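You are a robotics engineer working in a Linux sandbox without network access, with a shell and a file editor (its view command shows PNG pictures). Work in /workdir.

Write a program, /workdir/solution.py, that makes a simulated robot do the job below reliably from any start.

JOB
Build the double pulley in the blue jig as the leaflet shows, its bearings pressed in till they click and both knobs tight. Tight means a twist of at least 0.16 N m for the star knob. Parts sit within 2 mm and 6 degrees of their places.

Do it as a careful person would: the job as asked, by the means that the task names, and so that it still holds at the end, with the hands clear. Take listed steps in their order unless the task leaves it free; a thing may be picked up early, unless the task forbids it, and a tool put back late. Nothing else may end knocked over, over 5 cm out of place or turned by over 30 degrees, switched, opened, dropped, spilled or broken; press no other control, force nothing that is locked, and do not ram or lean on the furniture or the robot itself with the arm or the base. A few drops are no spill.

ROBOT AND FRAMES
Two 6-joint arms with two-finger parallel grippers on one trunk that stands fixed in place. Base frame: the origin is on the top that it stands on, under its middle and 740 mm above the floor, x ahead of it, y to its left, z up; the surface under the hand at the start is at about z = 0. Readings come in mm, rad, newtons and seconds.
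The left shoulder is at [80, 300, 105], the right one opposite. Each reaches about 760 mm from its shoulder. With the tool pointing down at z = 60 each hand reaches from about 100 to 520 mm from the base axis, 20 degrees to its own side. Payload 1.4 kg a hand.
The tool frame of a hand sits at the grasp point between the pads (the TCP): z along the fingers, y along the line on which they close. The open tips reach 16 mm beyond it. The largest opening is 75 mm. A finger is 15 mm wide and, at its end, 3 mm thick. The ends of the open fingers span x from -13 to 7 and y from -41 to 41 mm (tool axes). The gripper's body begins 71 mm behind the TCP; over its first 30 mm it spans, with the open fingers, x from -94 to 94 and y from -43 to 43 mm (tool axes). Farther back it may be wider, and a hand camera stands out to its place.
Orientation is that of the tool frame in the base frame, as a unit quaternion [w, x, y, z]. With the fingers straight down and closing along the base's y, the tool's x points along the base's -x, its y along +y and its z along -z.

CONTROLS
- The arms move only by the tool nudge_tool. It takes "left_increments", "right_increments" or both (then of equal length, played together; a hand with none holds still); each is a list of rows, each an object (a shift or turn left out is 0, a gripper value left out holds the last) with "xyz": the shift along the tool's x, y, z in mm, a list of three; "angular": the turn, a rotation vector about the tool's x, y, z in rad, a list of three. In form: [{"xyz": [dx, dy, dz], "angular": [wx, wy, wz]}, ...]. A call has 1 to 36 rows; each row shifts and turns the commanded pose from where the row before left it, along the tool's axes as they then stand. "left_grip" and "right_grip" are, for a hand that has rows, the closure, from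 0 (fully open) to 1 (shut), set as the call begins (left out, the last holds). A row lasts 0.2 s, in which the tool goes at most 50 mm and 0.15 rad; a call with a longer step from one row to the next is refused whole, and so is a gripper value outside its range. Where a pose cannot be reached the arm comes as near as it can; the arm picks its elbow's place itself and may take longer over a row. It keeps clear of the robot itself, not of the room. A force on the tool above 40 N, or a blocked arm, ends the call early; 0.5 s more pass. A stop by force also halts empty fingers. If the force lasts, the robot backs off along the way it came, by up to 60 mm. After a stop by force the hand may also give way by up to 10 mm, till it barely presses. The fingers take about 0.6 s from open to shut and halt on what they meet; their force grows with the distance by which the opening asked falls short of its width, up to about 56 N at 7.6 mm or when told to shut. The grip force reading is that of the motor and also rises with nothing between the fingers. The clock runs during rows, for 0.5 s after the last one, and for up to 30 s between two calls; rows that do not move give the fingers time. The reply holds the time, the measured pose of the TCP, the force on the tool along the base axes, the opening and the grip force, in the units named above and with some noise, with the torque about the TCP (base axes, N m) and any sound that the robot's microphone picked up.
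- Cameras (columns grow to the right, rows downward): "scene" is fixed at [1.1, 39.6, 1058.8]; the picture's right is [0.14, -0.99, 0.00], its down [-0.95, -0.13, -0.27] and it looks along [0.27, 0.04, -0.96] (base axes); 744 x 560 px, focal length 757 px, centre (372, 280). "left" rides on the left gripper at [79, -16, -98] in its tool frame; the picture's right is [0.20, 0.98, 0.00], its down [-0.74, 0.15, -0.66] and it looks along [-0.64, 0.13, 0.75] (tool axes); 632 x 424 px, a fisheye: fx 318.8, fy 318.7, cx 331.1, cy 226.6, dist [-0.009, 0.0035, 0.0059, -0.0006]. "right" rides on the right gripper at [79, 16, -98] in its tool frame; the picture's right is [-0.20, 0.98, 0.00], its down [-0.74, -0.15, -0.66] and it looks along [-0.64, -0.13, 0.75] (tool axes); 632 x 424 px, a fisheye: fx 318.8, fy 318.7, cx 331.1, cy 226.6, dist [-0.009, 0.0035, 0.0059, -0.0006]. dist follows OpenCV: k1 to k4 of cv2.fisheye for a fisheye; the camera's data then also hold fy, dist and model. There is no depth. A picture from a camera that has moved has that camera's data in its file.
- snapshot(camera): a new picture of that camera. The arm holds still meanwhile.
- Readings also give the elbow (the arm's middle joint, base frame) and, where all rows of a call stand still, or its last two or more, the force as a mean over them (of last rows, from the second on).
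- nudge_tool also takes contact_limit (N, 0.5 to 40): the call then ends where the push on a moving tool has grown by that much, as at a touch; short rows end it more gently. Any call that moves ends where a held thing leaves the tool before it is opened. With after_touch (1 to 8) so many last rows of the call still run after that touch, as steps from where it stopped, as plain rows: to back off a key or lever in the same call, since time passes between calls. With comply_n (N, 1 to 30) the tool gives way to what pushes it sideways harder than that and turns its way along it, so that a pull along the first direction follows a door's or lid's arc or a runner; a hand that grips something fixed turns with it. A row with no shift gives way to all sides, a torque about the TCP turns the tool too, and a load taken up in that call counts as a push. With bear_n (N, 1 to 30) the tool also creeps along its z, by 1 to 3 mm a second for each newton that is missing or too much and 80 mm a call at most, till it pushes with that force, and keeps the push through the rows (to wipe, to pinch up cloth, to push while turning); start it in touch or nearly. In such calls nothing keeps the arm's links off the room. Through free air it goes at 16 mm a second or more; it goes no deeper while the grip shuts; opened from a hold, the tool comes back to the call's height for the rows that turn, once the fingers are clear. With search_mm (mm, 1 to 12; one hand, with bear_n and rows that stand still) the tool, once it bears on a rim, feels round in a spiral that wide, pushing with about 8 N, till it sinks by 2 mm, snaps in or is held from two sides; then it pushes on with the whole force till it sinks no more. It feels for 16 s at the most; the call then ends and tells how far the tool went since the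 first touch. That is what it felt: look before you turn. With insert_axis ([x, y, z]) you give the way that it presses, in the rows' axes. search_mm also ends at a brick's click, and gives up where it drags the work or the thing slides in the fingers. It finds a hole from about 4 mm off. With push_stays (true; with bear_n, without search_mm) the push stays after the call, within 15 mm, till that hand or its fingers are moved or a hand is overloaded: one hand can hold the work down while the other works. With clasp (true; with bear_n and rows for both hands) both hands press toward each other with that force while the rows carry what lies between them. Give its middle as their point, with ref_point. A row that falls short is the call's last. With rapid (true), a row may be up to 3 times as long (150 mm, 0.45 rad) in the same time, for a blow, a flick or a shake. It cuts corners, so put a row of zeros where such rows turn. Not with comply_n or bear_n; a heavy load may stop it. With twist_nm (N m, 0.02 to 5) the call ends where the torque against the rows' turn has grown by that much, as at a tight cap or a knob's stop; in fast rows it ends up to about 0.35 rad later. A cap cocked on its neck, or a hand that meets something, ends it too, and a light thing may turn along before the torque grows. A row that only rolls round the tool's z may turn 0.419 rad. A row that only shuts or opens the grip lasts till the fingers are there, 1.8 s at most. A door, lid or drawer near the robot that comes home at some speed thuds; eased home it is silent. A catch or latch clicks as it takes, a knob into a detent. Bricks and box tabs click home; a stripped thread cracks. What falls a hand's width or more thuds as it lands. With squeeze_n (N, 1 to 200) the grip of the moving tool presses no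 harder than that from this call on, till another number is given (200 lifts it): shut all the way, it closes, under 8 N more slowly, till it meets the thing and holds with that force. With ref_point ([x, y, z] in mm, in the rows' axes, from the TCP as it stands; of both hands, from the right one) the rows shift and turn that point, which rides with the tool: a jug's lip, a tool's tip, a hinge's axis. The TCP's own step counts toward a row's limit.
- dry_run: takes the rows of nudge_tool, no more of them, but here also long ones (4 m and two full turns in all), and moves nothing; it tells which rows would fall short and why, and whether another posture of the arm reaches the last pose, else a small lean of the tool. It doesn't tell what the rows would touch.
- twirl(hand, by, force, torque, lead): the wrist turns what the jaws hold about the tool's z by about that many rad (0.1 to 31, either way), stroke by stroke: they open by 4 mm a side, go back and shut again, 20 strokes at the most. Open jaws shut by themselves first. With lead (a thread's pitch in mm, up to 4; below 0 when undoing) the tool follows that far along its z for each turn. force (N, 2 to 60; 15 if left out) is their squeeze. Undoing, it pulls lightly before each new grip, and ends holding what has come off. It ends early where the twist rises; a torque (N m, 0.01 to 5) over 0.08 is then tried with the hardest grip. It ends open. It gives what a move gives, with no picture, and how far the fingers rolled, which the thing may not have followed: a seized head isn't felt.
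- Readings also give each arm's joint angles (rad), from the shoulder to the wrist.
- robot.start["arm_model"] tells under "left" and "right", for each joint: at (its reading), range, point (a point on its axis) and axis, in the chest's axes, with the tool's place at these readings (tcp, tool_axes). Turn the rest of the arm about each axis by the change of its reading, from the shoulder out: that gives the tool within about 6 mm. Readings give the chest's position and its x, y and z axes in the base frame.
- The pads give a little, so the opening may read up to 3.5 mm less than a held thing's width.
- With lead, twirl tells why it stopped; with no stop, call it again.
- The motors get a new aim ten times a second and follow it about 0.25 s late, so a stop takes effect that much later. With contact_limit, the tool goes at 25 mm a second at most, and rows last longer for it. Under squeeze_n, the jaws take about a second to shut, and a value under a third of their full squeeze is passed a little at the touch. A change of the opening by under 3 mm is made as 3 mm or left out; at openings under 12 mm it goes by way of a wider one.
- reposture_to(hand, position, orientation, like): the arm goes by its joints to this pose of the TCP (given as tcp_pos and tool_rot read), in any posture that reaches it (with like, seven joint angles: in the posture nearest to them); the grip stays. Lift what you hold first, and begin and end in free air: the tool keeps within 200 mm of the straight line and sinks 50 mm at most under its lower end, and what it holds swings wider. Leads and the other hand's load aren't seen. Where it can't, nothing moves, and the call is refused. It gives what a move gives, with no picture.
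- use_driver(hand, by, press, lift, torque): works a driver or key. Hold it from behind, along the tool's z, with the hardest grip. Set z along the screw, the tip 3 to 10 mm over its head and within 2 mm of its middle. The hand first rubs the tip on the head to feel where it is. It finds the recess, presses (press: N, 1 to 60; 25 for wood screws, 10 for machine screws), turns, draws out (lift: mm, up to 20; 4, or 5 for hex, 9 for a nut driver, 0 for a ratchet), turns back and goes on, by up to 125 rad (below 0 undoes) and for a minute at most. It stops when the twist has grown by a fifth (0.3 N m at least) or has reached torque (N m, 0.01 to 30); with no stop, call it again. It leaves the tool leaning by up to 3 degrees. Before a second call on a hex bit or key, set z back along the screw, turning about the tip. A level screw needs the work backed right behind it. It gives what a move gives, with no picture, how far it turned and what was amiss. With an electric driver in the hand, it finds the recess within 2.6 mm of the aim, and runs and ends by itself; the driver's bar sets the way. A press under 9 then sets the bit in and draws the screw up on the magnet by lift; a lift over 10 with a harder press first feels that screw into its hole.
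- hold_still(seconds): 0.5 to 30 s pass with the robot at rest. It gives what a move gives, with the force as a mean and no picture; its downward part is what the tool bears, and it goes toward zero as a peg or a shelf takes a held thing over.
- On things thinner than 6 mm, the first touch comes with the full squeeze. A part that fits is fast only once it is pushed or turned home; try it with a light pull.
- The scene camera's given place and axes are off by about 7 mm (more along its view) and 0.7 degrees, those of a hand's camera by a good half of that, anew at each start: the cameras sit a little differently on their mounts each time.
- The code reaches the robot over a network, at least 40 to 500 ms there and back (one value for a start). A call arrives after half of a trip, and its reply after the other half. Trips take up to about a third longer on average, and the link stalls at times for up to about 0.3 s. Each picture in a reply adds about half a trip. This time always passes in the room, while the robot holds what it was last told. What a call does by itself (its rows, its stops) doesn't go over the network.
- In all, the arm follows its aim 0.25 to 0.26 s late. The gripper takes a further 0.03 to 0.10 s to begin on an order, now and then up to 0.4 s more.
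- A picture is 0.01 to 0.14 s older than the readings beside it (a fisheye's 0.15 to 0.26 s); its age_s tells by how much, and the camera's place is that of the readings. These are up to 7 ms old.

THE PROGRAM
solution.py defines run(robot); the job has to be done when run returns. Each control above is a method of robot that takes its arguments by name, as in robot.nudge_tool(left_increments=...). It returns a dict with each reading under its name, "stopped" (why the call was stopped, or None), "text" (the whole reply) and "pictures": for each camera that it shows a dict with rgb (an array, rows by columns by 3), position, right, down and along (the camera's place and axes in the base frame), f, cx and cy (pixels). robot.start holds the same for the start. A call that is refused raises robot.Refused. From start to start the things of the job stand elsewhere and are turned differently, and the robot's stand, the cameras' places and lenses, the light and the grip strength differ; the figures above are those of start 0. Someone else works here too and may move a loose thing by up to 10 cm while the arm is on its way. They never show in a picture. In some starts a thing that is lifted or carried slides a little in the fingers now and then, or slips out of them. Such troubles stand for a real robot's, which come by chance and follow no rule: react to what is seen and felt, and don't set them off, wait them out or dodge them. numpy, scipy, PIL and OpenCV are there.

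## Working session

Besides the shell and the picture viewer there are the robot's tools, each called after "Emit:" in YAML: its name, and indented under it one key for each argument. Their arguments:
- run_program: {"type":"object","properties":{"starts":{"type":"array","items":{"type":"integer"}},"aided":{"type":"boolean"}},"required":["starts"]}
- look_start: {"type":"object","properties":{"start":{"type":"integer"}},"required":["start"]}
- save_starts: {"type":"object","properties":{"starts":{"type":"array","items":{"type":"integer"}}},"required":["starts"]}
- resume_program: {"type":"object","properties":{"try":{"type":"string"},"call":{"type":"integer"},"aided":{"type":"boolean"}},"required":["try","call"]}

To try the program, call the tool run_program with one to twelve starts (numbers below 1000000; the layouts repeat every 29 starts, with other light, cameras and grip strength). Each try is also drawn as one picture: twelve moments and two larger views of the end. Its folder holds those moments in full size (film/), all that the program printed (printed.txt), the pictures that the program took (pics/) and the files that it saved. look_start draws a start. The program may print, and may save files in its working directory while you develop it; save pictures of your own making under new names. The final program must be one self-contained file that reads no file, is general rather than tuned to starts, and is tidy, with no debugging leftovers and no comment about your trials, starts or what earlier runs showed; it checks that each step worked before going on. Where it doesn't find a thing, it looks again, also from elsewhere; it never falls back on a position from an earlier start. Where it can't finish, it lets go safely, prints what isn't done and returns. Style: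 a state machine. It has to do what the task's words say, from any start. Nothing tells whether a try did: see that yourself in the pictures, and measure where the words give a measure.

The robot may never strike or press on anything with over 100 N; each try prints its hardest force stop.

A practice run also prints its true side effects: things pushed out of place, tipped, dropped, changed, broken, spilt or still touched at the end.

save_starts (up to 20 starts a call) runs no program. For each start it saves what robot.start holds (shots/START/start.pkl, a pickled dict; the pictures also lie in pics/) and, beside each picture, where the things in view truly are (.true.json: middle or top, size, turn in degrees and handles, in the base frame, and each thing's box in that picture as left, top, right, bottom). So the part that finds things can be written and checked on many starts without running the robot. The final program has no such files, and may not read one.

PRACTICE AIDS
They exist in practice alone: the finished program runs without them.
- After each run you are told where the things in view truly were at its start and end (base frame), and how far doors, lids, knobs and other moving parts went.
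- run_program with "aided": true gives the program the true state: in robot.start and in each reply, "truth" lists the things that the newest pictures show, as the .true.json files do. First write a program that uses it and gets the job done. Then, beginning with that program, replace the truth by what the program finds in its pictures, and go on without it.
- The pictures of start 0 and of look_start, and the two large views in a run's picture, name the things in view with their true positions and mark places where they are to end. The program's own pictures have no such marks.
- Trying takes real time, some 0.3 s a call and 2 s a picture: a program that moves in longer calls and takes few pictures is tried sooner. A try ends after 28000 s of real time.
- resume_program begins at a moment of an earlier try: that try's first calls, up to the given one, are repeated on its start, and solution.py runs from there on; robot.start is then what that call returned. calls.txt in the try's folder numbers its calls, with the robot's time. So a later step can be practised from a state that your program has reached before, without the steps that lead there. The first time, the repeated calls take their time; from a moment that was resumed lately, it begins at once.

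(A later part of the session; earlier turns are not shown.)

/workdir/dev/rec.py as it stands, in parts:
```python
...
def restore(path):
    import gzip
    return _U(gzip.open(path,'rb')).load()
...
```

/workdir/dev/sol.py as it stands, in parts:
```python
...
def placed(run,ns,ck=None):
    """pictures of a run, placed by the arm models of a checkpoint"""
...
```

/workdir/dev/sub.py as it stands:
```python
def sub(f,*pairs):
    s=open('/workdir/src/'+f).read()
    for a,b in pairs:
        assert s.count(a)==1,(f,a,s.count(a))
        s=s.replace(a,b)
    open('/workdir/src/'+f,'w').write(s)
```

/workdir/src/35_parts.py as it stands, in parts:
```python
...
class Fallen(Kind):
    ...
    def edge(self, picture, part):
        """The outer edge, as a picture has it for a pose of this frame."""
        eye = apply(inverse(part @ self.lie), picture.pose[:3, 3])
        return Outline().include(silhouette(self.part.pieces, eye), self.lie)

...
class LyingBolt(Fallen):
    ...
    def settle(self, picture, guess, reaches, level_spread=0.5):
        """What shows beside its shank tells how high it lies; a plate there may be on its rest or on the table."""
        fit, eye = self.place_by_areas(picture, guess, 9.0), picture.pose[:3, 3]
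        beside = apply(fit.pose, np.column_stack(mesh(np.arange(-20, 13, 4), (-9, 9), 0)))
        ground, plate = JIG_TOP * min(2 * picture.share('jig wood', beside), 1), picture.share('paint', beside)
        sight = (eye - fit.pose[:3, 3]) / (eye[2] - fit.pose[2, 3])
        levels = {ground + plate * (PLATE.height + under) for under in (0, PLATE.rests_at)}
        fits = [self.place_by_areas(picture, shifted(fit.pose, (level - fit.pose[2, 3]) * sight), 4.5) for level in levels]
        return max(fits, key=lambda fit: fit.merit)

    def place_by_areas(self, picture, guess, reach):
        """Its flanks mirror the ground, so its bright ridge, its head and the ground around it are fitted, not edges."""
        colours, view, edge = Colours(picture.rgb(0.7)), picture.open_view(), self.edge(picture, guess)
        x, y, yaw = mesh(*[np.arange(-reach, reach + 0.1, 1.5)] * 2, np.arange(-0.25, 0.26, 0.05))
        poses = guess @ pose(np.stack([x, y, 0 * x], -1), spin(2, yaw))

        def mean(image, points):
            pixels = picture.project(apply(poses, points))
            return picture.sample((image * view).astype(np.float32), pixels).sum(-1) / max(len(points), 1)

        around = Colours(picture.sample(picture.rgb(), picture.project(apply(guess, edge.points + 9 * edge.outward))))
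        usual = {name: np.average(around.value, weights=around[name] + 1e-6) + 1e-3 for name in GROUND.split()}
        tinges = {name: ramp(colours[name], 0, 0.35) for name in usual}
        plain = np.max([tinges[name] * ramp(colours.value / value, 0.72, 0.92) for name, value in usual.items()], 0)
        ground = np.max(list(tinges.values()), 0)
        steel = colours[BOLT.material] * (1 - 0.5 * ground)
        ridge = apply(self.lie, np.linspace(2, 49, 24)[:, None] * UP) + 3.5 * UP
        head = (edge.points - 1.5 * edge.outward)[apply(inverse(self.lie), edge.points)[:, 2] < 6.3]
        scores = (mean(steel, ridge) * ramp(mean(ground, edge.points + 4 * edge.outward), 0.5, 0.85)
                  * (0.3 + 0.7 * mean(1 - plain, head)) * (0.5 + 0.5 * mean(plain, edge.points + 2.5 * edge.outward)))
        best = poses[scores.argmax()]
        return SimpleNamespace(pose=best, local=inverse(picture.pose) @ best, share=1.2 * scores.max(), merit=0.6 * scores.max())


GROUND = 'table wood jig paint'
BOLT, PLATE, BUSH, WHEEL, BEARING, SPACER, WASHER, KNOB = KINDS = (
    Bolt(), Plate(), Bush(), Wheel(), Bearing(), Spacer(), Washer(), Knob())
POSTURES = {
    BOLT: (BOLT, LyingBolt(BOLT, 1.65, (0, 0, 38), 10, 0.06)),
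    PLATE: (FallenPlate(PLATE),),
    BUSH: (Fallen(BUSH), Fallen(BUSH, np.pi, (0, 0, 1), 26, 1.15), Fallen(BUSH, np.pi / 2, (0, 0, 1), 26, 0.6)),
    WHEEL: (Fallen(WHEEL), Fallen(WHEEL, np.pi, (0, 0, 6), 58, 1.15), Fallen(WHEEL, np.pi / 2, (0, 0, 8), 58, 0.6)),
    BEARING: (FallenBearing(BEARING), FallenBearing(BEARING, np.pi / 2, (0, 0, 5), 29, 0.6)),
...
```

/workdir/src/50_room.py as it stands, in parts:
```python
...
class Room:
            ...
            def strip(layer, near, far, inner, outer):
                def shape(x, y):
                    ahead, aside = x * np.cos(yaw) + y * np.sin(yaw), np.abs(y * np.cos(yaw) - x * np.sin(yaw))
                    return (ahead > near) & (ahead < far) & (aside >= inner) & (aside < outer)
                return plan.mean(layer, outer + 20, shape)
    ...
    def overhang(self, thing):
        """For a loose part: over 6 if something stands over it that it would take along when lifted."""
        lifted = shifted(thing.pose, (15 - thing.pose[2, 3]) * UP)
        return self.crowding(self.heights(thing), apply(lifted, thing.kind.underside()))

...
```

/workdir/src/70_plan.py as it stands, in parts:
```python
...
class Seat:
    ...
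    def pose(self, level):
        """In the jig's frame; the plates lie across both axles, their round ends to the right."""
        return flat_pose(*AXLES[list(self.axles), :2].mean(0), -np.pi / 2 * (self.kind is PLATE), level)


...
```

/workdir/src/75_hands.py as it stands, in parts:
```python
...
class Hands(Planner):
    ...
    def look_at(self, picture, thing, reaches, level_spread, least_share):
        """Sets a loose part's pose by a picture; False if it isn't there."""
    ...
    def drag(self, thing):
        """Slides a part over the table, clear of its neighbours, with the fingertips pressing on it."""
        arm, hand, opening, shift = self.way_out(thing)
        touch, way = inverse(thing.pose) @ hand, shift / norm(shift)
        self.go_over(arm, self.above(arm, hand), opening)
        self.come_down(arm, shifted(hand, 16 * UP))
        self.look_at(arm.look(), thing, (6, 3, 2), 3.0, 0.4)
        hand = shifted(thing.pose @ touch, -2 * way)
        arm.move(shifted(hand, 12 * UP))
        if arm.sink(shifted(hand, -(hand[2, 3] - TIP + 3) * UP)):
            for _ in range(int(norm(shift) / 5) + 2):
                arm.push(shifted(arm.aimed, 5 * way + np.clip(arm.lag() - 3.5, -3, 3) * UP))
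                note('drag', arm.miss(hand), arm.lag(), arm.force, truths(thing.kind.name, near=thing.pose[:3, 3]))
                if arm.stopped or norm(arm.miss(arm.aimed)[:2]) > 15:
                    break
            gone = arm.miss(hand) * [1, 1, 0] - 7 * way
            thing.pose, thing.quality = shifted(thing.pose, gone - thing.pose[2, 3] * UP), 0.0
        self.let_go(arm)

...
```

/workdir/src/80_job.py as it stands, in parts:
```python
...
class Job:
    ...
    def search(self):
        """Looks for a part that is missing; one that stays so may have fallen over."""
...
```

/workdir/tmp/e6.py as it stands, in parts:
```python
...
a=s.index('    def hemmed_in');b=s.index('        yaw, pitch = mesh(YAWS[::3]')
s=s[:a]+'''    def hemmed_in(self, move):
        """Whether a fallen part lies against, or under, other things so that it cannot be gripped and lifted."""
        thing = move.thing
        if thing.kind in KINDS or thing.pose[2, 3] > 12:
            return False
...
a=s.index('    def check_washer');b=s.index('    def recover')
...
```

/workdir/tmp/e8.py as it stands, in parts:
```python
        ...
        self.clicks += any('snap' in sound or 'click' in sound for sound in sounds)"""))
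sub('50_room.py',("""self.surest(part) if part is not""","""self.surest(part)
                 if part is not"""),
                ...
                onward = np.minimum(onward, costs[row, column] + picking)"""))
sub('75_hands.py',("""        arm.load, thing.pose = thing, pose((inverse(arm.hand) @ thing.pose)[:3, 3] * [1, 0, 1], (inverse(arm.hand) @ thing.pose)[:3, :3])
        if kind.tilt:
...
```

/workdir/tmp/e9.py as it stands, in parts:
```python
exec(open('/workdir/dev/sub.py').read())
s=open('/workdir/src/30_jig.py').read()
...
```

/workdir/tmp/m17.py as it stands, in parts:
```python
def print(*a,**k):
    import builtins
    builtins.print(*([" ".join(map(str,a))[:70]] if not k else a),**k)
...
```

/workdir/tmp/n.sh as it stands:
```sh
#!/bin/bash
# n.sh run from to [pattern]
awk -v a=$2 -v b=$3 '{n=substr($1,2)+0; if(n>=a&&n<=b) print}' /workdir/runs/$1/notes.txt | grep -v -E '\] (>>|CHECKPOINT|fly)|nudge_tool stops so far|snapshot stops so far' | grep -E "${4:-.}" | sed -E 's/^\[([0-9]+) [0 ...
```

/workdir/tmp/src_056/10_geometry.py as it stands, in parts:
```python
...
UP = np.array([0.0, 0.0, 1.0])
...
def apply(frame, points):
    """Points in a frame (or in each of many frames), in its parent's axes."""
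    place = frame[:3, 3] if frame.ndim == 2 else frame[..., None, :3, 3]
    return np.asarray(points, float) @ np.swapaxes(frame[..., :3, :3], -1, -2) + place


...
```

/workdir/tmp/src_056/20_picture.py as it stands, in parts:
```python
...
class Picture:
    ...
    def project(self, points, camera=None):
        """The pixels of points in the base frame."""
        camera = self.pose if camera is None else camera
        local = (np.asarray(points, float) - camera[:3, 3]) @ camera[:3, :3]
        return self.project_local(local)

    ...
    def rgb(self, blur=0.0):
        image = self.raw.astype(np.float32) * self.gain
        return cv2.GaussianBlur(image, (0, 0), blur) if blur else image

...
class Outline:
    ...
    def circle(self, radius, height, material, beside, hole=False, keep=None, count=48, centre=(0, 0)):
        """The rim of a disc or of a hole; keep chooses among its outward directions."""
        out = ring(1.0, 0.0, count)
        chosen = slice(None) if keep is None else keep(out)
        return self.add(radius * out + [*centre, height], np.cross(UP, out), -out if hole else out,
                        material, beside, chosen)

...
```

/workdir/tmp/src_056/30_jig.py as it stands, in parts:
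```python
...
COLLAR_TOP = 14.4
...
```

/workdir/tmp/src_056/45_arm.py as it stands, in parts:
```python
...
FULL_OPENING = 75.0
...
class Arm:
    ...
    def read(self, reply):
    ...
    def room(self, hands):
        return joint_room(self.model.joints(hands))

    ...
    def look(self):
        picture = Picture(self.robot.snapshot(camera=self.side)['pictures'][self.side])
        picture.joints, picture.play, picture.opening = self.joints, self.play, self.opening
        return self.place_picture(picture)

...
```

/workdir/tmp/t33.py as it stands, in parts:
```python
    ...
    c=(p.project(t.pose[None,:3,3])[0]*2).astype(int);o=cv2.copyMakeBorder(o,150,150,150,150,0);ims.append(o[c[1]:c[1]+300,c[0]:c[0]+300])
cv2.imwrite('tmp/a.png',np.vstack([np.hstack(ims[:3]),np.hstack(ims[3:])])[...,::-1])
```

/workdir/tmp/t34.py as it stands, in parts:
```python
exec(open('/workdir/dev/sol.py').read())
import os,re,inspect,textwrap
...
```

View /workdir/runs/061_start359/film.png

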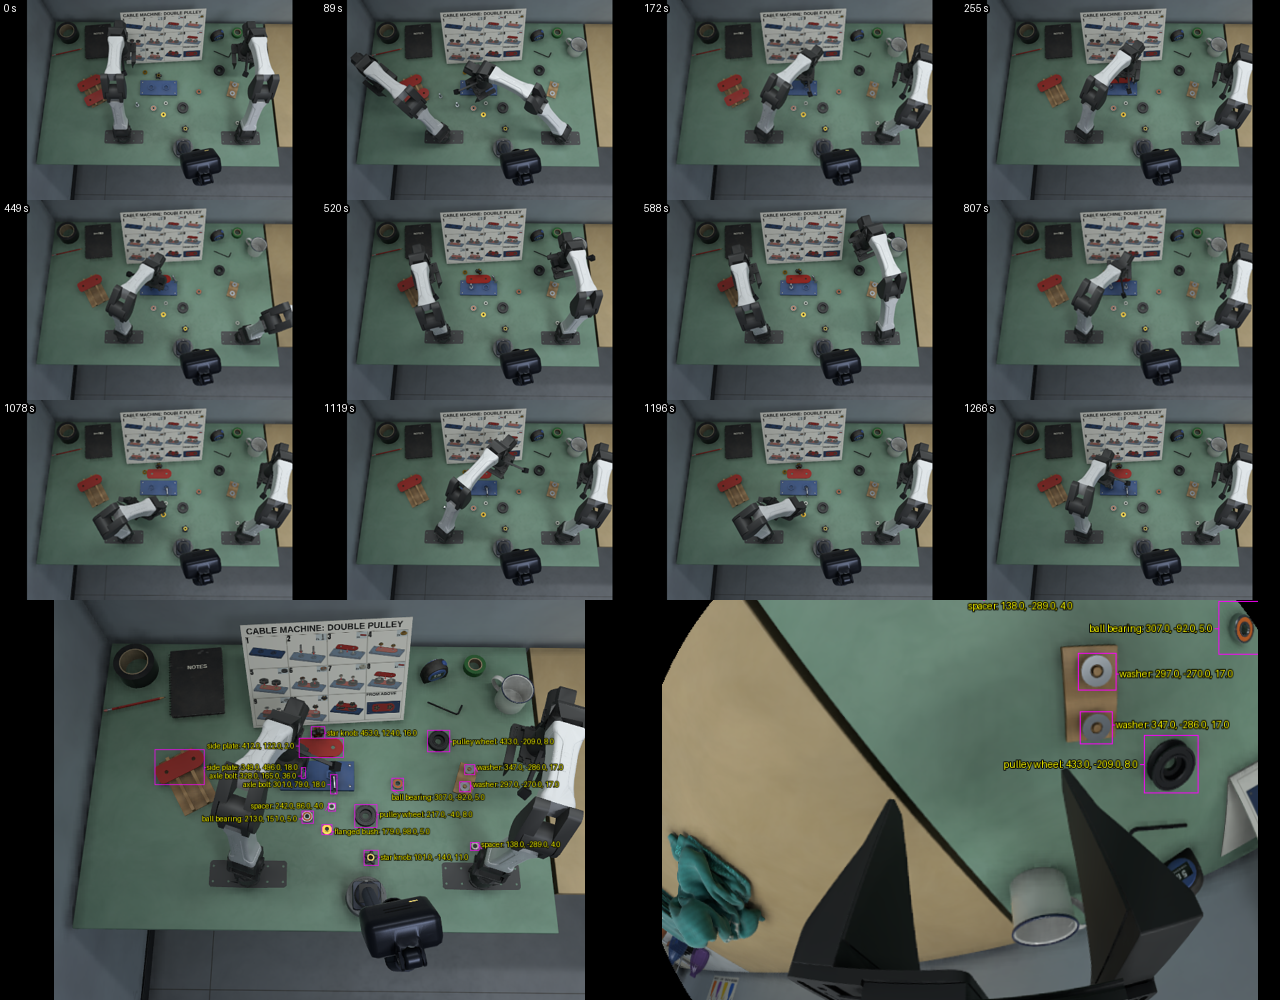

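```bash
cd /workdir && W=150 tmp/n.sh 061_start359 329 347 ; W=150 tmp/n.sh 061_start359 209 283 'fallen|look_at|DO|ghost' | head -30; grep -h "fallen axle bolt" runs/06[01]_*/notes.txt runs/057*/notes.txt runs/058*/notes.txt| python3 -c "
import sys,re
n=0
for l in sys.stdin:
    m=re.search(r'\[\s*([-\d.]+)\s+([-\d.]+)\s+([-\d.]+)\s*\] .*<(-?\d+),(-?\d+)',l.split('fallen')[1])
    n+=1
    if m and abs(float(m[1])-float(m[4]))+abs(float(m[2])-float(m[5]))>70: print(l.strip()[:130])
print(n)" | tail -30
```

```text
329 gripped 8.2
329 tip 2.1 [-0.9 -0.9 ] [1.2 1.9] [140. 540. 44.0]
339 DO axle bolt on the right right 31.8 True [537.6 -162.4] 1.6 pitch 0.1
342 look_at axle bolt 0.1 [-0.2 19.8 -8.1 ]
346 DO axle bolt on the right left 0.0 False [147.7 540.6] 0.0 pitch 0.0
209 DO axle bolt on the left left 0.2 False [184.0 -140.8] 0.0 pitch 0.2
212 look_at axle bolt 0.8 [0.7 0.0 0.1]
214 look_at axle bolt 0.8 [1.1 0.2 1.0]
239 fallen side plate 0.0 [378.5 132.4 20.9] 0.9 0.7 0.6 0.3 <378,126 z0-19 y-88 t164>
242 fallen side plate 0.0 [372.5 133.3 7.6] 0.9 0.7 0.6 0.4 <378,126 z0-19 y-88 t164>
245 fallen side plate 0.0 [373.6 133.0 6.2] 0.9 0.9 0.8 0.6 <378,126 z0-19 y-88 t164>
248 fallen side plate 0.0 [373.0 133.9 6.2] 0.9 0.9 0.8 0.7 <378,126 z0-19 y-88 t164>
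251 ghost spacer [183.8 -140.5]
261 fallen side plate 0.0 [373.4 133.3 6.7] 0.9 0.9 0.8 0.4 <378,126 z0-19 y-88 t164>
282 fallen side plate 0.0 [373.0 134.5 6.8] 0.9 0.9 0.8 0.7 <378,126 z0-19 y-88 t164>
282 fallen axle bolt 1.6 [385.8 56.9 2.3] 1.0 0.8 0.4 0.2 <378,39 z-8-33 y88 t110>
282 DO axle bolt on the right left 23.4 True [385.8 56.9] 1.6 pitch 0.1
[317 667s 639] fallen axle bolt 1.65 [ 537.67 -162.44    8.1 ] 1.0 0.71 0.36 0.24 <380,-35 z-8-22 y-23 t95>
135
```

```bash
cd /workdir && python3 - <<'E'
exec(open('dev/sub.py').read())
sub('50_room.py',('(15 - thing.pose[2, 3]) * UP','(COLLAR_TOP + 1.5 - thing.pose[2, 3]) * UP'))
sub('75_hands.py',('''        self.look_at(arm.look(), thing, (6, 3, 2), 3.0, 0.4)
        hand = shifted''','''        if opening == FULL_OPENING:
            self.look_at(arm.look(), thing, (6, 3, 2), 3.0, 0.4)
        hand = shifted'''))
E
cat > tmp/t35.py <<'E'
exec(open('/workdir/dev/sol.py').read())
import textwrap
S=open('/workdir/tmp/src_056/35_parts.py').read()
d={};exec(textwrap.dedent(S[S.index('    def place_by_areas'):S.index("GROUND = 'table")]),globals(),d)
job,ps=placed('061_start359',[317,342]);k=POSTURES[BOLT][1]
j2=restore('/workdir/runs/061_start359/ck_339.pkl');t=[t for t in j2.room.things if t.kind.part is BOLT and t.pose[0,3]>500][0]
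ims=[]
for p in ps:
    print(k.place_by_areas(p,t.pose,4.5).share,d['place_by_areas'](k,p,t.pose,4.5).share)
    o=cv2.resize(np.clip(p.rgb()*150,0,255).astype(np.uint8),None,fx=3,fy=3,interpolation=cv2.INTER_CUBIC)
    for u in p.project(apply(t.pose,k.edge(p,t.pose).points)): cv2.circle(o,tuple(int(a) for a in (u+.5)*3),1,(255,255,0),-1)
    c=(p.project(t.pose[None,:3,3])[0]*3).astype(int);o=cv2.copyMakeBorder(o,180,180,180,180,0);ims.append(o[c[1]:c[1]+360,c[0]:c[0]+360])
cv2.imwrite('tmp/a.png',np.hstack(ims)[...,::-1])
E
python3 tmp/t35.py
```

```text
0.6945636 0.68357074
0.0 0.0
```

View /workdir/tmp/a.png

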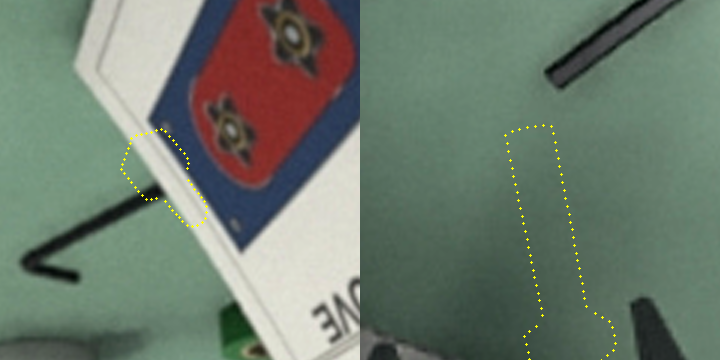

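```bash
cd /workdir && python3 final.py && cp solution.py tmp/final_062.py && rm -rf tmp/src_062 && cp -r src tmp/src_062 && awk 'length>130' solution.py; python3 -m pyflakes solution.py 2>&1 | head; grep -n "note(\|tag(\|truths\|checkpoint\|_tb" solution.py | head; diff tmp/final_056.py solution.py | grep -c '^[<>]'
```

```text
lines 2741 longest 130 undefined []
unused []
python3.13: No module named pyflakes
145
```

Emit:
run_program:
  starts: [361,362,363,364,365,366,367,368,369,370,371,372]

```text
start 361: the program ran to its end; ended at 911 s after 675 calls; force stops 0; side effects: none; picture: runs/062_start361/film.png
truly, at the start (base frame, mm): side plate middle [300.0, 393.0, 18.0], turned -75.0 degrees; side plate middle [387.0, 417.0, 18.0], turned -75.0 degrees; axle bolt middle [144.0, -86.0, 26.0], turned -7.0 degrees; flanged bush middle [329.0, 216.0, 5.0], turned -95.0 degrees; pulley wheel middle [250.0, -241.0, 8.0], turned -128.0 degrees; spacer middle [381.0, -214.0, 4.0], turned -87.0 degrees; washer middle [195.0, -368.0, 17.0], turned -86.0 degrees; axle bolt middle [425.0, -10.0, 26.0], turned 164.0 degrees; flanged bush middle [269.0, -55.0, 5.0], turned 33.0 degrees; pulley wheel middle [195.0, -1.0, 8.0], turned 157.0 degrees; spacer middle [321.0, -187.0, 4.0], turned -122.0 degrees; washer middle [247.0, -364.0, 17.0], turned -86.0 degrees; ball bearing middle [416.0, -360.0, 5.0], turned -175.0 degrees; star knob middle [130.0, 146.0, 11.0], turned -138.0 degrees; ball bearing middle [431.0, -98.0, 5.0], turned 51.0 degrees; star knob middle [261.0, -117.0, 11.0], turned 48.0 degrees
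truly, at the end (base frame, mm): side plate middle [328.0, 26.0, 18.0], turned -90.0 degrees; side plate middle [328.0, 25.0, 48.0], turned -90.0 degrees; pulley wheel middle [328.0, -15.0, 30.0], turned -176.0 degrees; washer middle [328.0, 65.0, 51.0], turned -81.0 degrees; pulley wheel middle [328.0, 65.0, 30.0], turned 156.0 degrees; washer middle [328.0, -15.0, 51.0], turned -105.0 degrees; star knob middle [327.0, 65.0, 64.0], turned 178.0 degrees; star knob middle [329.0, -15.0, 64.0], turned 11.0 degrees; washer pegs middle [221.0, -366.0, 10.0], turned -86.0 degrees; plate rest middle [343.0, 405.0, 8.0], turned -75.0 degrees; hex key middle [548.0, -335.0, 3.0], turned -115.0 degrees; enamel mug middle [568.0, -505.0, 40.0], turned 50.0 degrees; pencil middle [538.0, 545.0, 4.0], turned -75.0 degrees; notebook middle [608.0, 375.0, 7.0], turned -84.0 degrees; tape measure middle [638.0, -305.0, 33.0], turned -70.0 degrees; insulating tape middle [668.0, -425.0, 10.0], turned -90.0 degrees
Setback: out of the left arm's reach
Setback: the fingers met something over the axle bolt
Done.

start 362: the program ran to its end; ended at 958 s after 655 calls; force stops 0; side effects: none; picture: runs/062_start362/film.png
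truly, at the start (base frame, mm): side plate middle [196.0, 333.0, 18.0], turned -75.0 degrees; side plate middle [283.0, 356.0, 18.0], turned -75.0 degrees; axle bolt middle [144.0, -17.0, 26.0], turned 130.0 degrees; flanged bush middle [278.0, 201.0, 5.0], turned -94.0 degrees; pulley wheel middle [231.0, -191.0, 8.0], turned 3.0 degrees; spacer middle [271.0, -69.0, 4.0], turned 77.0 degrees; washer middle [213.0, -380.0, 17.0], turned -67.0 degrees; axle bolt middle [449.0, 10.0, 26.0], turned -151.0 degrees; flanged bush middle [418.0, 89.0, 5.0], turned 67.0 degrees; pulley wheel middle [428.0, -62.0, 8.0], turned -179.0 degrees; spacer middle [432.0, -362.0, 4.0], turned 141.0 degrees; washer middle [261.0, -360.0, 17.0], turned -67.0 degrees; ball bearing middle [382.0, -141.0, 5.0], turned 93.0 degrees; star knob middle [156.0, 70.0, 11.0], turned -49.0 degrees; ball bearing middle [229.0, 5.0, 5.0], turned -19.0 degrees; star knob middle [337.0, -232.0, 11.0], turned 178.0 degrees
truly, at the end (base frame, mm): side plate middle [328.0, 25.0, 48.0], turned -90.0 degrees; side plate middle [328.0, 25.0, 18.0], turned -90.0 degrees; pulley wheel middle [328.0, -15.0, 30.0], turned -18.0 degrees; washer middle [328.0, 65.0, 51.0], turned -147.0 degrees; axle bolt middle [328.0, -15.0, 36.0], turned -158.0 degrees; pulley wheel middle [328.0, 65.0, 30.0], turned -124.0 degrees; washer middle [328.0, -15.0, 51.0], turned -66.0 degrees; star knob middle [328.0, 64.0, 64.0], turned -108.0 degrees; star knob middle [327.0, -15.0, 64.0], turned -169.0 degrees; plate rest middle [240.0, 345.0, 8.0], turned -75.0 degrees; washer pegs middle [237.0, -370.0, 10.0], turned -67.0 degrees; hex key middle [548.0, -335.0, 3.0], turned -115.0 degrees; pencil middle [538.0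, 545.0, 4.0], turned -75.0 degrees; enamel mug middle [568.0, -505.0, 40.0], turned 50.0 degrees; notebook middle [608.0, 375.0, 7.0], turned -84.0 degrees; tape measure middle [638.0, -305.0, 33.0], turned -70.0 degrees
Setback: the pulley wheel slipped out of the right hand
Setback: the pulley wheel slipped out of the right hand
Done.

start 363: the program ran to its end; ended at 1223 s after 771 calls; force stops 0; side effects: none; picture: runs/062_start363/film.png
truly, at the start (base frame, mm): side plate middle [333.0, 506.0, 18.0], turned -96.0 degrees; side plate middle [423.0, 495.0, 18.0], turned -96.0 degrees; axle bolt middle [322.0, 322.0, 26.0], turned 55.0 degrees; flanged bush middle [403.0, 299.0, 5.0], turned -86.0 degrees; pulley wheel middle [266.0, -57.0, 8.0], turned -175.0 degrees; spacer middle [379.0, -88.0, 4.0], turned -16.0 degrees; washer middle [298.0, -232.0, 17.0], turned -63.0 degrees; axle bolt middle [431.0, 122.0, 26.0], turned -16.0 degrees; flanged bush middle [391.0, 370.0, 5.0], turned 168.0 degrees; pulley wheel middle [442.0, -8.0, 8.0], turned 119.0 degrees; spacer middle [172.0, -15.0, 4.0], turned -109.0 degrees; washer middle [344.0, -208.0, 17.0], turned -63.0 degrees; ball bearing middle [142.0, -207.0, 5.0], turned -2.0 degrees; star knob middle [160.0, 223.0, 11.0], turned 55.0 degrees; ball bearing middle [240.0, 112.0, 5.0], turned 136.0 degrees; star knob middle [409.0, -196.0, 11.0], turned -15.0 degrees
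truly, at the end (base frame, mm): side plate middle [328.0, 125.0, 18.0], turned -90.0 degrees; side plate middle [328.0, 125.0, 48.0], turned -90.0 degrees; pulley wheel middle [328.0, 165.0, 30.0], turned -152.0 degrees; washer middle [328.0, 85.0, 51.0], turned -53.0 degrees; pulley wheel middle [328.0, 85.0, 30.0], turned 178.0 degrees; washer middle [328.0, 165.0, 51.0], turned 162.0 degrees; star knob middle [328.0, 166.0, 64.0], turned 87.0 degrees; star knob middle [328.0, 84.0, 64.0], turned -103.0 degrees; washer pegs middle [321.0, -220.0, 10.0], turned -63.0 degrees; plate rest middle [378.0, 501.0, 8.0], turned -96.0 degrees; enamel mug middle [568.0, -405.0, 40.0], turned 50.0 degrees; hex key middle [548.0, -235.0, 3.0], turned -115.0 degrees; notebook middle [608.0, 475.0, 7.0], turned -84.0 degrees; pulley leaflet middle [597.0, 125.0, 133.0], turned -90.0 degrees; pencil middle [538.0, 645.0, 4.0], turned -75.0 degrees; tape measure middle [638.0, -205.0, 33.0], turned -70.0 degrees
Setback: the washer slipped out of the right hand
Done.

start 364: the program ran to its end; ended at 1208 s after 720 calls; force stops 1, the hardest at 40 N; side effects: none; picture: runs/062_start364/film.png
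truly, at the start (base frame, mm): side plate middle [331.0, 452.0, 18.0], turned -85.0 degrees; side plate middle [420.0, 460.0, 18.0], turned -85.0 degrees; axle bolt middle [129.0, 194.0, 26.0], turned 173.0 degrees; flanged bush middle [436.0, 28.0, 5.0], turned 157.0 degrees; pulley wheel middle [334.0, -99.0, 8.0], turned 56.0 degrees; spacer middle [157.0, 23.0, 4.0], turned -62.0 degrees; washer middle [392.0, -250.0, 17.0], turned -121.0 degrees; axle bolt middle [256.0, 406.0, 26.0], turned -19.0 degrees; flanged bush middle [240.0, 149.0, 5.0], turned -147.0 degrees; pulley wheel middle [128.0, 98.0, 8.0], turned -150.0 degrees; spacer middle [245.0, 74.0, 4.0], turned -78.0 degrees; washer middle [436.0, -277.0, 17.0], turned -121.0 degrees; ball bearing middle [210.0, -322.0, 5.0], turned 175.0 degrees; star knob middle [321.0, 282.0, 11.0], turned 15.0 degrees; ball bearing middle [155.0, -208.0, 5.0], turned 80.0 degrees; star knob middle [457.0, -134.0, 11.0], turned -134.0 degrees
truly, at the end (base frame, mm): side plate middle [328.0, 125.0, 18.0], turned -90.0 degrees; side plate middle [328.0, 125.0, 48.0], turned -90.0 degrees; pulley wheel middle [328.0, 85.0, 30.0], turned 99.0 degrees; pulley wheel middle [328.0, 165.0, 30.0], turned -147.0 degrees; washer middle [329.0, 85.0, 51.0], turned 175.0 degrees; star knob middle [328.0, 164.0, 64.0], turned -73.0 degrees; star knob middle [327.0, 85.0, 64.0], turned 178.0 degrees; plate rest middle [375.0, 456.0, 8.0], turned -85.0 degrees; washer pegs middle [414.0, -262.0, 10.0], turned -120.0 degrees; enamel mug middle [568.0, -405.0, 40.0], turned 50.0 degrees; hex key middle [548.0, -235.0, 3.0], turned -115.0 degrees; notebook middle [608.0, 475.0, 7.0], turned -84.0 degrees; pulley leaflet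 middle [584.0, 132.0, 133.0], turned -95.0 degrees; pencil middle [538.0, 645.0, 4.0], turned -75.0 degrees; tape measure middle [638.0, -205.0, 33.0], turned -70.0 degrees
Done.

start 365: the program ran to its end; ended at 1014 s after 667 calls; force stops 0; side effects: none; picture: runs/062_start365/film.png
truly, at the start (base frame, mm): side plate middle [339.0, 464.0, 18.0], turned -76.0 degrees; side plate middle [426.0, 486.0, 18.0], turned -76.0 degrees; axle bolt middle [304.0, 260.0, 26.0], turned 11.0 degrees; flanged bush middle [496.0, 352.0, 5.0], turned -47.0 degrees; pulley wheel middle [208.0, -8.0, 8.0], turned -100.0 degrees; spacer middle [315.0, -45.0, 4.0], turned 27.0 degrees; washer middle [356.0, -195.0, 17.0], turned -99.0 degrees; axle bolt middle [243.0, 377.0, 26.0], turned -44.0 degrees; flanged bush middle [346.0, 273.0, 5.0], turned 174.0 degrees; pulley wheel middle [202.0, -128.0, 8.0], turned 175.0 degrees; spacer middle [197.0, -235.0, 4.0], turned 0.0 degrees; washer middle [407.0, -203.0, 17.0], turned -99.0 degrees; ball bearing middle [445.0, -279.0, 5.0], turned 102.0 degrees; star knob middle [391.0, -65.0, 11.0], turned -21.0 degrees; ball bearing middle [442.0, 56.0, 5.0], turned 153.0 degrees; star knob middle [186.0, 110.0, 11.0], turned -134.0 degrees
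truly, at the end (base frame, mm): side plate middle [328.0, 125.0, 18.0], turned -90.0 degrees; side plate middle [328.0, 124.0, 48.0], turned -90.0 degrees; pulley wheel middle [328.0, 165.0, 30.0], turned -82.0 degrees; washer middle [328.0, 85.0, 51.0], turned -158.0 degrees; pulley wheel middle [328.0, 85.0, 30.0], turned 128.0 degrees; washer middle [328.0, 165.0, 51.0], turned -50.0 degrees; star knob middle [327.0, 84.0, 64.0], turned -147.0 degrees; star knob middle [327.0, 165.0, 64.0], turned 176.0 degrees; plate rest middle [383.0, 475.0, 8.0], turned -76.0 degrees; washer pegs middle [381.0, -199.0, 10.0], turned -99.0 degrees; enamel mug middle [568.0, -405.0, 40.0], turned 50.0 degrees; hex key middle [548.0, -235.0, 3.0], turned -115.0 degrees; notebook middle [608.0, 475.0, 7.0], turned -84.0 degrees; pulley leaflet middle [583.0, 97.0, 133.0], turned -91.0 degrees; pencil middle [538.0, 645.0, 4.0], turned -75.0 degrees
Done.

start 366: the program ran to its end; ended at 885 s after 648 calls; force stops 0; side effects: none; picture: runs/062_start366/film.png
truly, at the start (base frame, mm): side plate middle [249.0, 271.0, 18.0], turned -95.0 degrees; side plate middle [339.0, 263.0, 18.0], turned -95.0 degrees; axle bolt middle [352.0, 441.0, 26.0], turned 54.0 degrees; flanged bush middle [140.0, 11.0, 5.0], turned 156.0 degrees; pulley wheel middle [438.0, 46.0, 8.0], turned 19.0 degrees; spacer middle [459.0, -317.0, 4.0], turned 82.0 degrees; washer middle [347.0, -236.0, 17.0], turned -110.0 degrees; axle bolt middle [251.0, 86.0, 26.0], turned 176.0 degrees; flanged bush middle [188.0, 128.0, 5.0], turned -58.0 degrees; pulley wheel middle [445.0, -73.0, 8.0], turned 20.0 degrees; spacer middle [290.0, -322.0, 4.0], turned 110.0 degrees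; washer middle [395.0, -254.0, 17.0], turned -110.0 degrees; ball bearing middle [211.0, 17.0, 5.0], turned -125.0 degrees; star knob middle [253.0, -98.0, 11.0], turned -84.0 degrees; ball bearing middle [470.0, -151.0, 5.0], turned 77.0 degrees; star knob middle [429.0, 230.0, 11.0], turned -111.0 degrees
truly, at the end (base frame, mm): side plate middle [328.0, 25.0, 18.0], turned -90.0 degrees; side plate middle [327.0, 25.0, 48.0], turned -90.0 degrees; pulley wheel middle [328.0, 65.0, 30.0], turned 17.0 degrees; washer middle [328.0, -15.0, 51.0], turned -111.0 degrees; pulley wheel middle [328.0, -15.0, 30.0], turned 7.0 degrees; washer middle [328.0, 65.0, 51.0], turned -160.0 degrees; star knob middle [329.0, 65.0, 64.0], turned -20.0 degrees; star knob middle [327.0, -14.0, 64.0], turned 125.0 degrees; plate rest middle [294.0, 267.0, 8.0], turned -95.0 degrees; washer pegs middle [371.0, -245.0, 10.0], turned -110.0 degrees; hex key middle [548.0, -335.0, 3.0], turned -115.0 degrees; pencil middle [538.0, 545.0, 4.0], turned -75.0 degrees; notebook middle [608.0, 375.0, 7.0], turned -84.0 degrees; enamel mug middle [568.0, -505.0, 40.0], turned 50.0 degrees; tape measure middle [638.0, -305.0, 33.0], turned -70.0 degrees; duct tape middle [648.0, 545.0, 24.0], turned -90.0 degrees
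Setback: the ball bearing does not show under the hand
Done.

start 367: the program ran to its end; ended at 1111 s after 703 calls; force stops 0; side effects: none; picture: runs/062_start367/film.png
truly, at the start (base frame, mm): side plate middle [342.0, 258.0, 18.0], turned -82.0 degrees; side plate middle [431.0, 271.0, 18.0], turned -82.0 degrees; axle bolt middle [83.0, 168.0, 26.0], turned 89.0 degrees; flanged bush middle [420.0, 101.0, 5.0], turned -12.0 degrees; pulley wheel middle [236.0, -231.0, 8.0], turned -171.0 degrees; spacer middle [347.0, -369.0, 4.0], turned -39.0 degrees; washer middle [176.0, -432.0, 17.0], turned -84.0 degrees; axle bolt middle [464.0, -15.0, 26.0], turned -146.0 degrees; flanged bush middle [376.0, -211.0, 5.0], turned 74.0 degrees; pulley wheel middle [471.0, -330.0, 8.0], turned 0.0 degrees; spacer middle [435.0, -399.0, 4.0], turned 54.0 degrees; washer middle [228.0, -427.0, 17.0], turned -84.0 degrees; ball bearing middle [415.0, -147.0, 5.0], turned 13.0 degrees; star knob middle [247.0, -92.0, 11.0], turned 102.0 degrees; ball bearing middle [308.0, -245.0, 5.0], turned 1.0 degrees; star knob middle [386.0, -295.0, 11.0], turned -149.0 degrees
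truly, at the end (base frame, mm): side plate middle [328.0, -75.0, 18.0], turned -90.0 degrees; side plate middle [328.0, -75.0, 48.0], turned -89.0 degrees; axle bolt middle [328.0, -115.0, 36.0], turned 84.0 degrees; pulley wheel middle [328.0, -35.0, 30.0], turned -175.0 degrees; washer middle [328.0, -115.0, 51.0], turned -54.0 degrees; axle bolt middle [328.0, -35.0, 36.0], turned -154.0 degrees; pulley wheel middle [328.0, -115.0, 30.0], turned 29.0 degrees; star knob middle [329.0, -115.0, 64.0], turned 0.0 degrees; star knob middle [327.0, -35.0, 64.0], turned -166.0 degrees; washer pegs middle [202.0, -429.0, 10.0], turned -84.0 degrees; plate rest middle [387.0, 264.0, 8.0], turned -82.0 degrees; hex key middle [548.0, -435.0, 3.0], turned -115.0 degrees; pencil middle [538.0, 445.0, 4.0], turned -75.0 degrees; notebook middle [608.0, 275.0, 7.0], turned -84.0 degrees; tape measure middle [638.0, -405.0, 33.0], turned -70.0 degrees; enamel mug middle [568.0, -605.0, 40.0], turned 50.0 degrees
Setback: the flanged bush does not show under the hand
Done.

start 368: the program ran to its end; ended at 901 s after 630 calls; force stops 0; side effects: none; picture: runs/062_start368/film.png
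truly, at the start (base frame, mm): side plate middle [308.0, 320.0, 18.0], turned -94.0 degrees; side plate middle [397.0, 314.0, 18.0], turned -94.0 degrees; axle bolt middle [429.0, -90.0, 26.0], turned -114.0 degrees; flanged bush middle [450.0, 6.0, 5.0], turned 74.0 degrees; pulley wheel middle [217.0, -366.0, 8.0], turned 71.0 degrees; spacer middle [220.0, -116.0, 4.0], turned 97.0 degrees; washer middle [368.0, -293.0, 17.0], turned -62.0 degrees; axle bolt middle [210.0, 136.0, 26.0], turned -18.0 degrees; flanged bush middle [215.0, 476.0, 5.0], turned -41.0 degrees; pulley wheel middle [432.0, 109.0, 8.0], turned 8.0 degrees; spacer middle [284.0, -266.0, 4.0], turned 131.0 degrees; washer middle [414.0, -269.0, 17.0], turned -62.0 degrees; ball bearing middle [250.0, -21.0, 5.0], turned -174.0 degrees; star knob middle [202.0, 48.0, 11.0], turned -69.0 degrees; ball bearing middle [172.0, -263.0, 5.0], turned 108.0 degrees; star knob middle [361.0, -188.0, 11.0], turned 133.0 degrees
truly, at the end (base frame, mm): side plate middle [328.0, 25.0, 18.0], turned -90.0 degrees; side plate middle [327.0, 25.0, 48.0], turned -90.0 degrees; axle bolt middle [328.0, -15.0, 36.0], turned -97.0 degrees; pulley wheel middle [328.0, -15.0, 30.0], turned 1.0 degrees; washer middle [328.0, -15.0, 51.0], turned -120.0 degrees; pulley wheel middle [328.0, 65.0, 30.0], turned 40.0 degrees; washer middle [328.0, 65.0, 51.0], turned -47.0 degrees; star knob middle [328.0, 64.0, 64.0], turned -107.0 degrees; star knob middle [327.0, -14.0, 64.0], turned 119.0 degrees; plate rest middle [353.0, 317.0, 8.0], turned -94.0 degrees; washer pegs middle [391.0, -281.0, 10.0], turned -62.0 degrees; hex key middle [548.0, -335.0, 3.0], turned -115.0 degrees; pencil middle [538.0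, 545.0, 4.0], turned -75.0 degrees; enamel mug middle [568.0, -505.0, 40.0], turned 50.0 degrees; notebook middle [608.0, 375.0, 7.0], turned -84.0 degrees; tape measure middle [638.0, -305.0, 33.0], turned -70.0 degrees
Done.

start 369: the program ran to its end; ended at 1015 s after 661 calls; force stops 0; side effects: none; picture: runs/062_start369/film.png
truly, at the start (base frame, mm): side plate middle [192.0, 410.0, 18.0], turned -111.0 degrees; side plate middle [276.0, 377.0, 18.0], turned -111.0 degrees; axle bolt middle [129.0, 190.0, 26.0], turned 62.0 degrees; flanged bush middle [346.0, 228.0, 5.0], turned -108.0 degrees; pulley wheel middle [456.0, -239.0, 8.0], turned 101.0 degrees; spacer middle [387.0, -117.0, 4.0], turned -37.0 degrees; axle bolt middle [437.0, 347.0, 26.0], turned 106.0 degrees; flanged bush middle [445.0, 103.0, 5.0], turned -83.0 degrees; pulley wheel middle [230.0, 30.0, 8.0], turned 43.0 degrees; spacer middle [365.0, -385.0, 4.0], turned 55.0 degrees; washer middle [232.0, -266.0, 17.0], turned -125.0 degrees; ball bearing middle [438.0, 21.0, 5.0], turned -53.0 degrees; star knob middle [173.0, 130.0, 11.0], turned 4.0 degrees; ball bearing middle [361.0, -67.0, 5.0], turned 17.0 degrees; star knob middle [450.0, -114.0, 11.0], turned 90.0 degrees; hex key middle [548.0, -285.0, 3.0], turned -115.0 degrees
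truly, at the end (base frame, mm): side plate middle [328.0, 75.0, 48.0], turned -90.0 degrees; side plate middle [328.0, 75.0, 18.0], turned -90.0 degrees; axle bolt middle [328.0, 35.0, 36.0], turned 83.0 degrees; pulley wheel middle [328.0, 35.0, 30.0], turned -35.0 degrees; washer middle [328.0, 115.0, 51.0], turned -135.0 degrees; pulley wheel middle [328.0, 115.0, 30.0], turned 64.0 degrees; washer middle [328.0, 35.0, 51.0], turned -141.0 degrees; star knob middle [328.0, 114.0, 64.0], turned -96.0 degrees; star knob middle [329.0, 35.0, 64.0], turned 3.0 degrees; plate rest middle [234.0, 394.0, 8.0], turned -111.0 degrees; washer pegs middle [211.0, -252.0, 10.0], turned -125.0 degrees; hex key middle [548.0, -285.0, 3.0], turned -115.0 degrees; enamel mug middle [568.0, -455.0, 40.0], turned 50.0 degrees; notebook middle [608.0, 425.0, 7.0], turned -84.0 degrees; tape measure middle [638.0, -255.0, 33.0], turned -70.0 degrees; pencil middle [538.0, 595.0, 4.0], turned -75.0 degrees
Done.

start 370: the program ran to its end; ended at 902 s after 639 calls; force stops 0; side effects: none; picture: runs/062_start370/film.png
truly, at the start (base frame, mm): side plate middle [338.0, 398.0, 18.0], turned -118.0 degrees; side plate middle [418.0, 356.0, 18.0], turned -118.0 degrees; axle bolt middle [391.0, 199.0, 26.0], turned -11.0 degrees; flanged bush middle [333.0, 512.0, 5.0], turned 63.0 degrees; pulley wheel middle [261.0, -38.0, 8.0], turned -87.0 degrees; spacer middle [473.0, -42.0, 4.0], turned 8.0 degrees; washer middle [217.0, -199.0, 17.0], turned -77.0 degrees; axle bolt middle [323.0, 8.0, 26.0], turned 24.0 degrees; flanged bush middle [212.0, 59.0, 5.0], turned -128.0 degrees; pulley wheel middle [261.0, -324.0, 8.0], turned -38.0 degrees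; spacer middle [430.0, -189.0, 4.0], turned 157.0 degrees; washer middle [268.0, -187.0, 17.0], turned -77.0 degrees; ball bearing middle [404.0, -296.0, 5.0], turned -12.0 degrees; star knob middle [271.0, 240.0, 11.0], turned -119.0 degrees; ball bearing middle [379.0, -29.0, 5.0], turned -34.0 degrees; star knob middle [324.0, -111.0, 11.0], turned -115.0 degrees
truly, at the end (base frame, mm): side plate middle [328.0, 124.0, 18.0], turned -90.0 degrees; side plate middle [328.0, 125.0, 48.0], turned -90.0 degrees; pulley wheel middle [328.0, 165.0, 30.0], turned -76.0 degrees; washer middle [328.0, 165.0, 51.0], turned -77.0 degrees; pulley wheel middle [328.0, 85.0, 30.0], turned 0.0 degrees; washer middle [328.0, 85.0, 50.0], turned -45.0 degrees; star knob middle [327.0, 164.0, 64.0], turned -126.0 degrees; star knob middle [327.0, 85.0, 64.0], turned 177.0 degrees; plate rest middle [378.0, 377.0, 8.0], turned -118.0 degrees; washer pegs middle [242.0, -193.0, 10.0], turned -77.0 degrees; enamel mug middle [568.0, -405.0, 40.0], turned 50.0 degrees; hex key middle [548.0, -235.0, 3.0], turned -115.0 degrees; notebook middle [608.0, 475.0, 7.0], turned -84.0 degrees; pulley leaflet middle [610.0, 152.0, 133.0], turned -88.0 degrees; pencil middle [538.0, 645.0, 4.0], turned -75.0 degrees; tape measure middle [638.0, -205.0, 33.0], turned -70.0 degrees
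Done.

start 371: the program ran to its end; ended at 1048 s after 690 calls; force stops 0; side effects: none; picture: runs/062_start371/film.png
truly, at the start (base frame, mm): side plate middle [299.0, 465.0, 18.0], turned -82.0 degrees; side plate middle [388.0, 478.0, 18.0], turned -82.0 degrees; axle bolt middle [89.0, 417.0, 26.0], turned -148.0 degrees; flanged bush middle [393.0, 327.0, 5.0], turned 166.0 degrees; pulley wheel middle [345.0, -50.0, 8.0], turned -150.0 degrees; spacer middle [418.0, 140.0, 4.0], turned -145.0 degrees; washer middle [232.0, -267.0, 17.0], turned -67.0 degrees; axle bolt middle [459.0, 254.0, 26.0], turned 27.0 degrees; flanged bush middle [207.0, 179.0, 5.0], turned -47.0 degrees; pulley wheel middle [142.0, -32.0, 8.0], turned 140.0 degrees; spacer middle [249.0, 84.0, 4.0], turned -43.0 degrees; washer middle [280.0, -247.0, 17.0], turned -67.0 degrees; ball bearing middle [438.0, -43.0, 5.0], turned 5.0 degrees; star knob middle [313.0, 296.0, 11.0], turned -30.0 degrees; ball bearing middle [399.0, 202.0, 5.0], turned -10.0 degrees; star knob middle [371.0, -150.0, 11.0], turned -10.0 degrees
truly, at the end (base frame, mm): side plate middle [328.0, 124.0, 48.0], turned -90.0 degrees; side plate middle [328.0, 124.0, 18.0], turned -90.0 degrees; pulley wheel middle [328.0, 165.0, 30.0], turned -151.0 degrees; washer middle [328.0, 165.0, 51.0], turned -64.0 degrees; pulley wheel middle [328.0, 85.0, 30.0], turned 92.0 degrees; washer middle [328.0, 85.0, 51.0], turned -90.0 degrees; star knob middle [328.0, 164.0, 64.0], turned -111.0 degrees; star knob middle [328.0, 84.0, 64.0], turned -108.0 degrees; washer pegs middle [256.0, -257.0, 10.0], turned -67.0 degrees; plate rest middle [343.0, 471.0, 8.0], turned -82.0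 degrees; enamel mug middle [568.0, -405.0, 40.0], turned 50.0 degrees; hex key middle [548.0, -235.0, 3.0], turned -115.0 degrees; notebook middle [608.0, 475.0, 7.0], turned -84.0 degrees; pulley leaflet middle [602.0, 137.0, 133.0], turned -87.0 degrees; tape measure middle [638.0, -205.0, 33.0], turned -70.0 degrees; insulating tape middle [668.0, -325.0, 10.0], turned -90.0 degrees
Done.

start 372: the program ran to its end; ended at 1067 s after 669 calls; force stops 0; side effects: none; picture: runs/062_start372/film.png
truly, at the start (base frame, mm): side plate middle [321.0, 504.0, 18.0], turned -98.0 degrees; side plate middle [410.0, 491.0, 18.0], turned -98.0 degrees; axle bolt middle [189.0, -46.0, 26.0], turned -35.0 degrees; flanged bush middle [245.0, 316.0, 5.0], turned -164.0 degrees; pulley wheel middle [258.0, -71.0, 8.0], turned 2.0 degrees; spacer middle [118.0, -155.0, 4.0], turned -129.0 degrees; washer middle [326.0, -278.0, 17.0], turned -82.0 degrees; axle bolt middle [336.0, 309.0, 26.0], turned 73.0 degrees; flanged bush middle [517.0, 350.0, 5.0], turned 109.0 degrees; pulley wheel middle [392.0, -148.0, 8.0], turned 94.0 degrees; spacer middle [405.0, -7.0, 4.0], turned -115.0 degrees; washer middle [378.0, -270.0, 17.0], turned -82.0 degrees; ball bearing middle [129.0, -26.0, 5.0], turned -13.0 degrees; star knob middle [229.0, 199.0, 11.0], turned 131.0 degrees; ball bearing middle [181.0, 119.0, 5.0], turned -91.0 degrees; star knob middle [463.0, -220.0, 11.0], turned 137.0 degrees
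truly, at the end (base frame, mm): side plate middle [328.0, 125.0, 18.0], turned -90.0 degrees; side plate middle [328.0, 125.0, 48.0], turned -90.0 degrees; axle bolt middle [328.0, 165.0, 36.0], turned -37.0 degrees; pulley wheel middle [328.0, 165.0, 30.0], turned 19.0 degrees; washer middle [328.0, 85.0, 51.0], turned -133.0 degrees; axle bolt middle [328.0, 85.0, 36.0], turned 83.0 degrees; pulley wheel middle [328.0, 85.0, 30.0], turned 31.0 degrees; washer middle [328.0, 165.0, 51.0], turned -48.0 degrees; star knob middle [327.0, 165.0, 64.0], turned -164.0 degrees; star knob middle [328.0, 84.0, 64.0], turned -72.0 degrees; washer pegs middle [352.0, -274.0, 10.0], turned -82.0 degrees; plate rest middle [365.0, 497.0, 8.0], turned -98.0 degrees; enamel mug middle [568.0, -405.0, 40.0], turned 50.0 degrees; hex key middle [548.0, -235.0, 3.0], turned -115.0 degrees; notebook middle [608.0, 475.0, 7.0], turned -84.0 degrees; tape measure middle [638.0, -205.0, 33.0], turned -70.0 degrees
Done.
```

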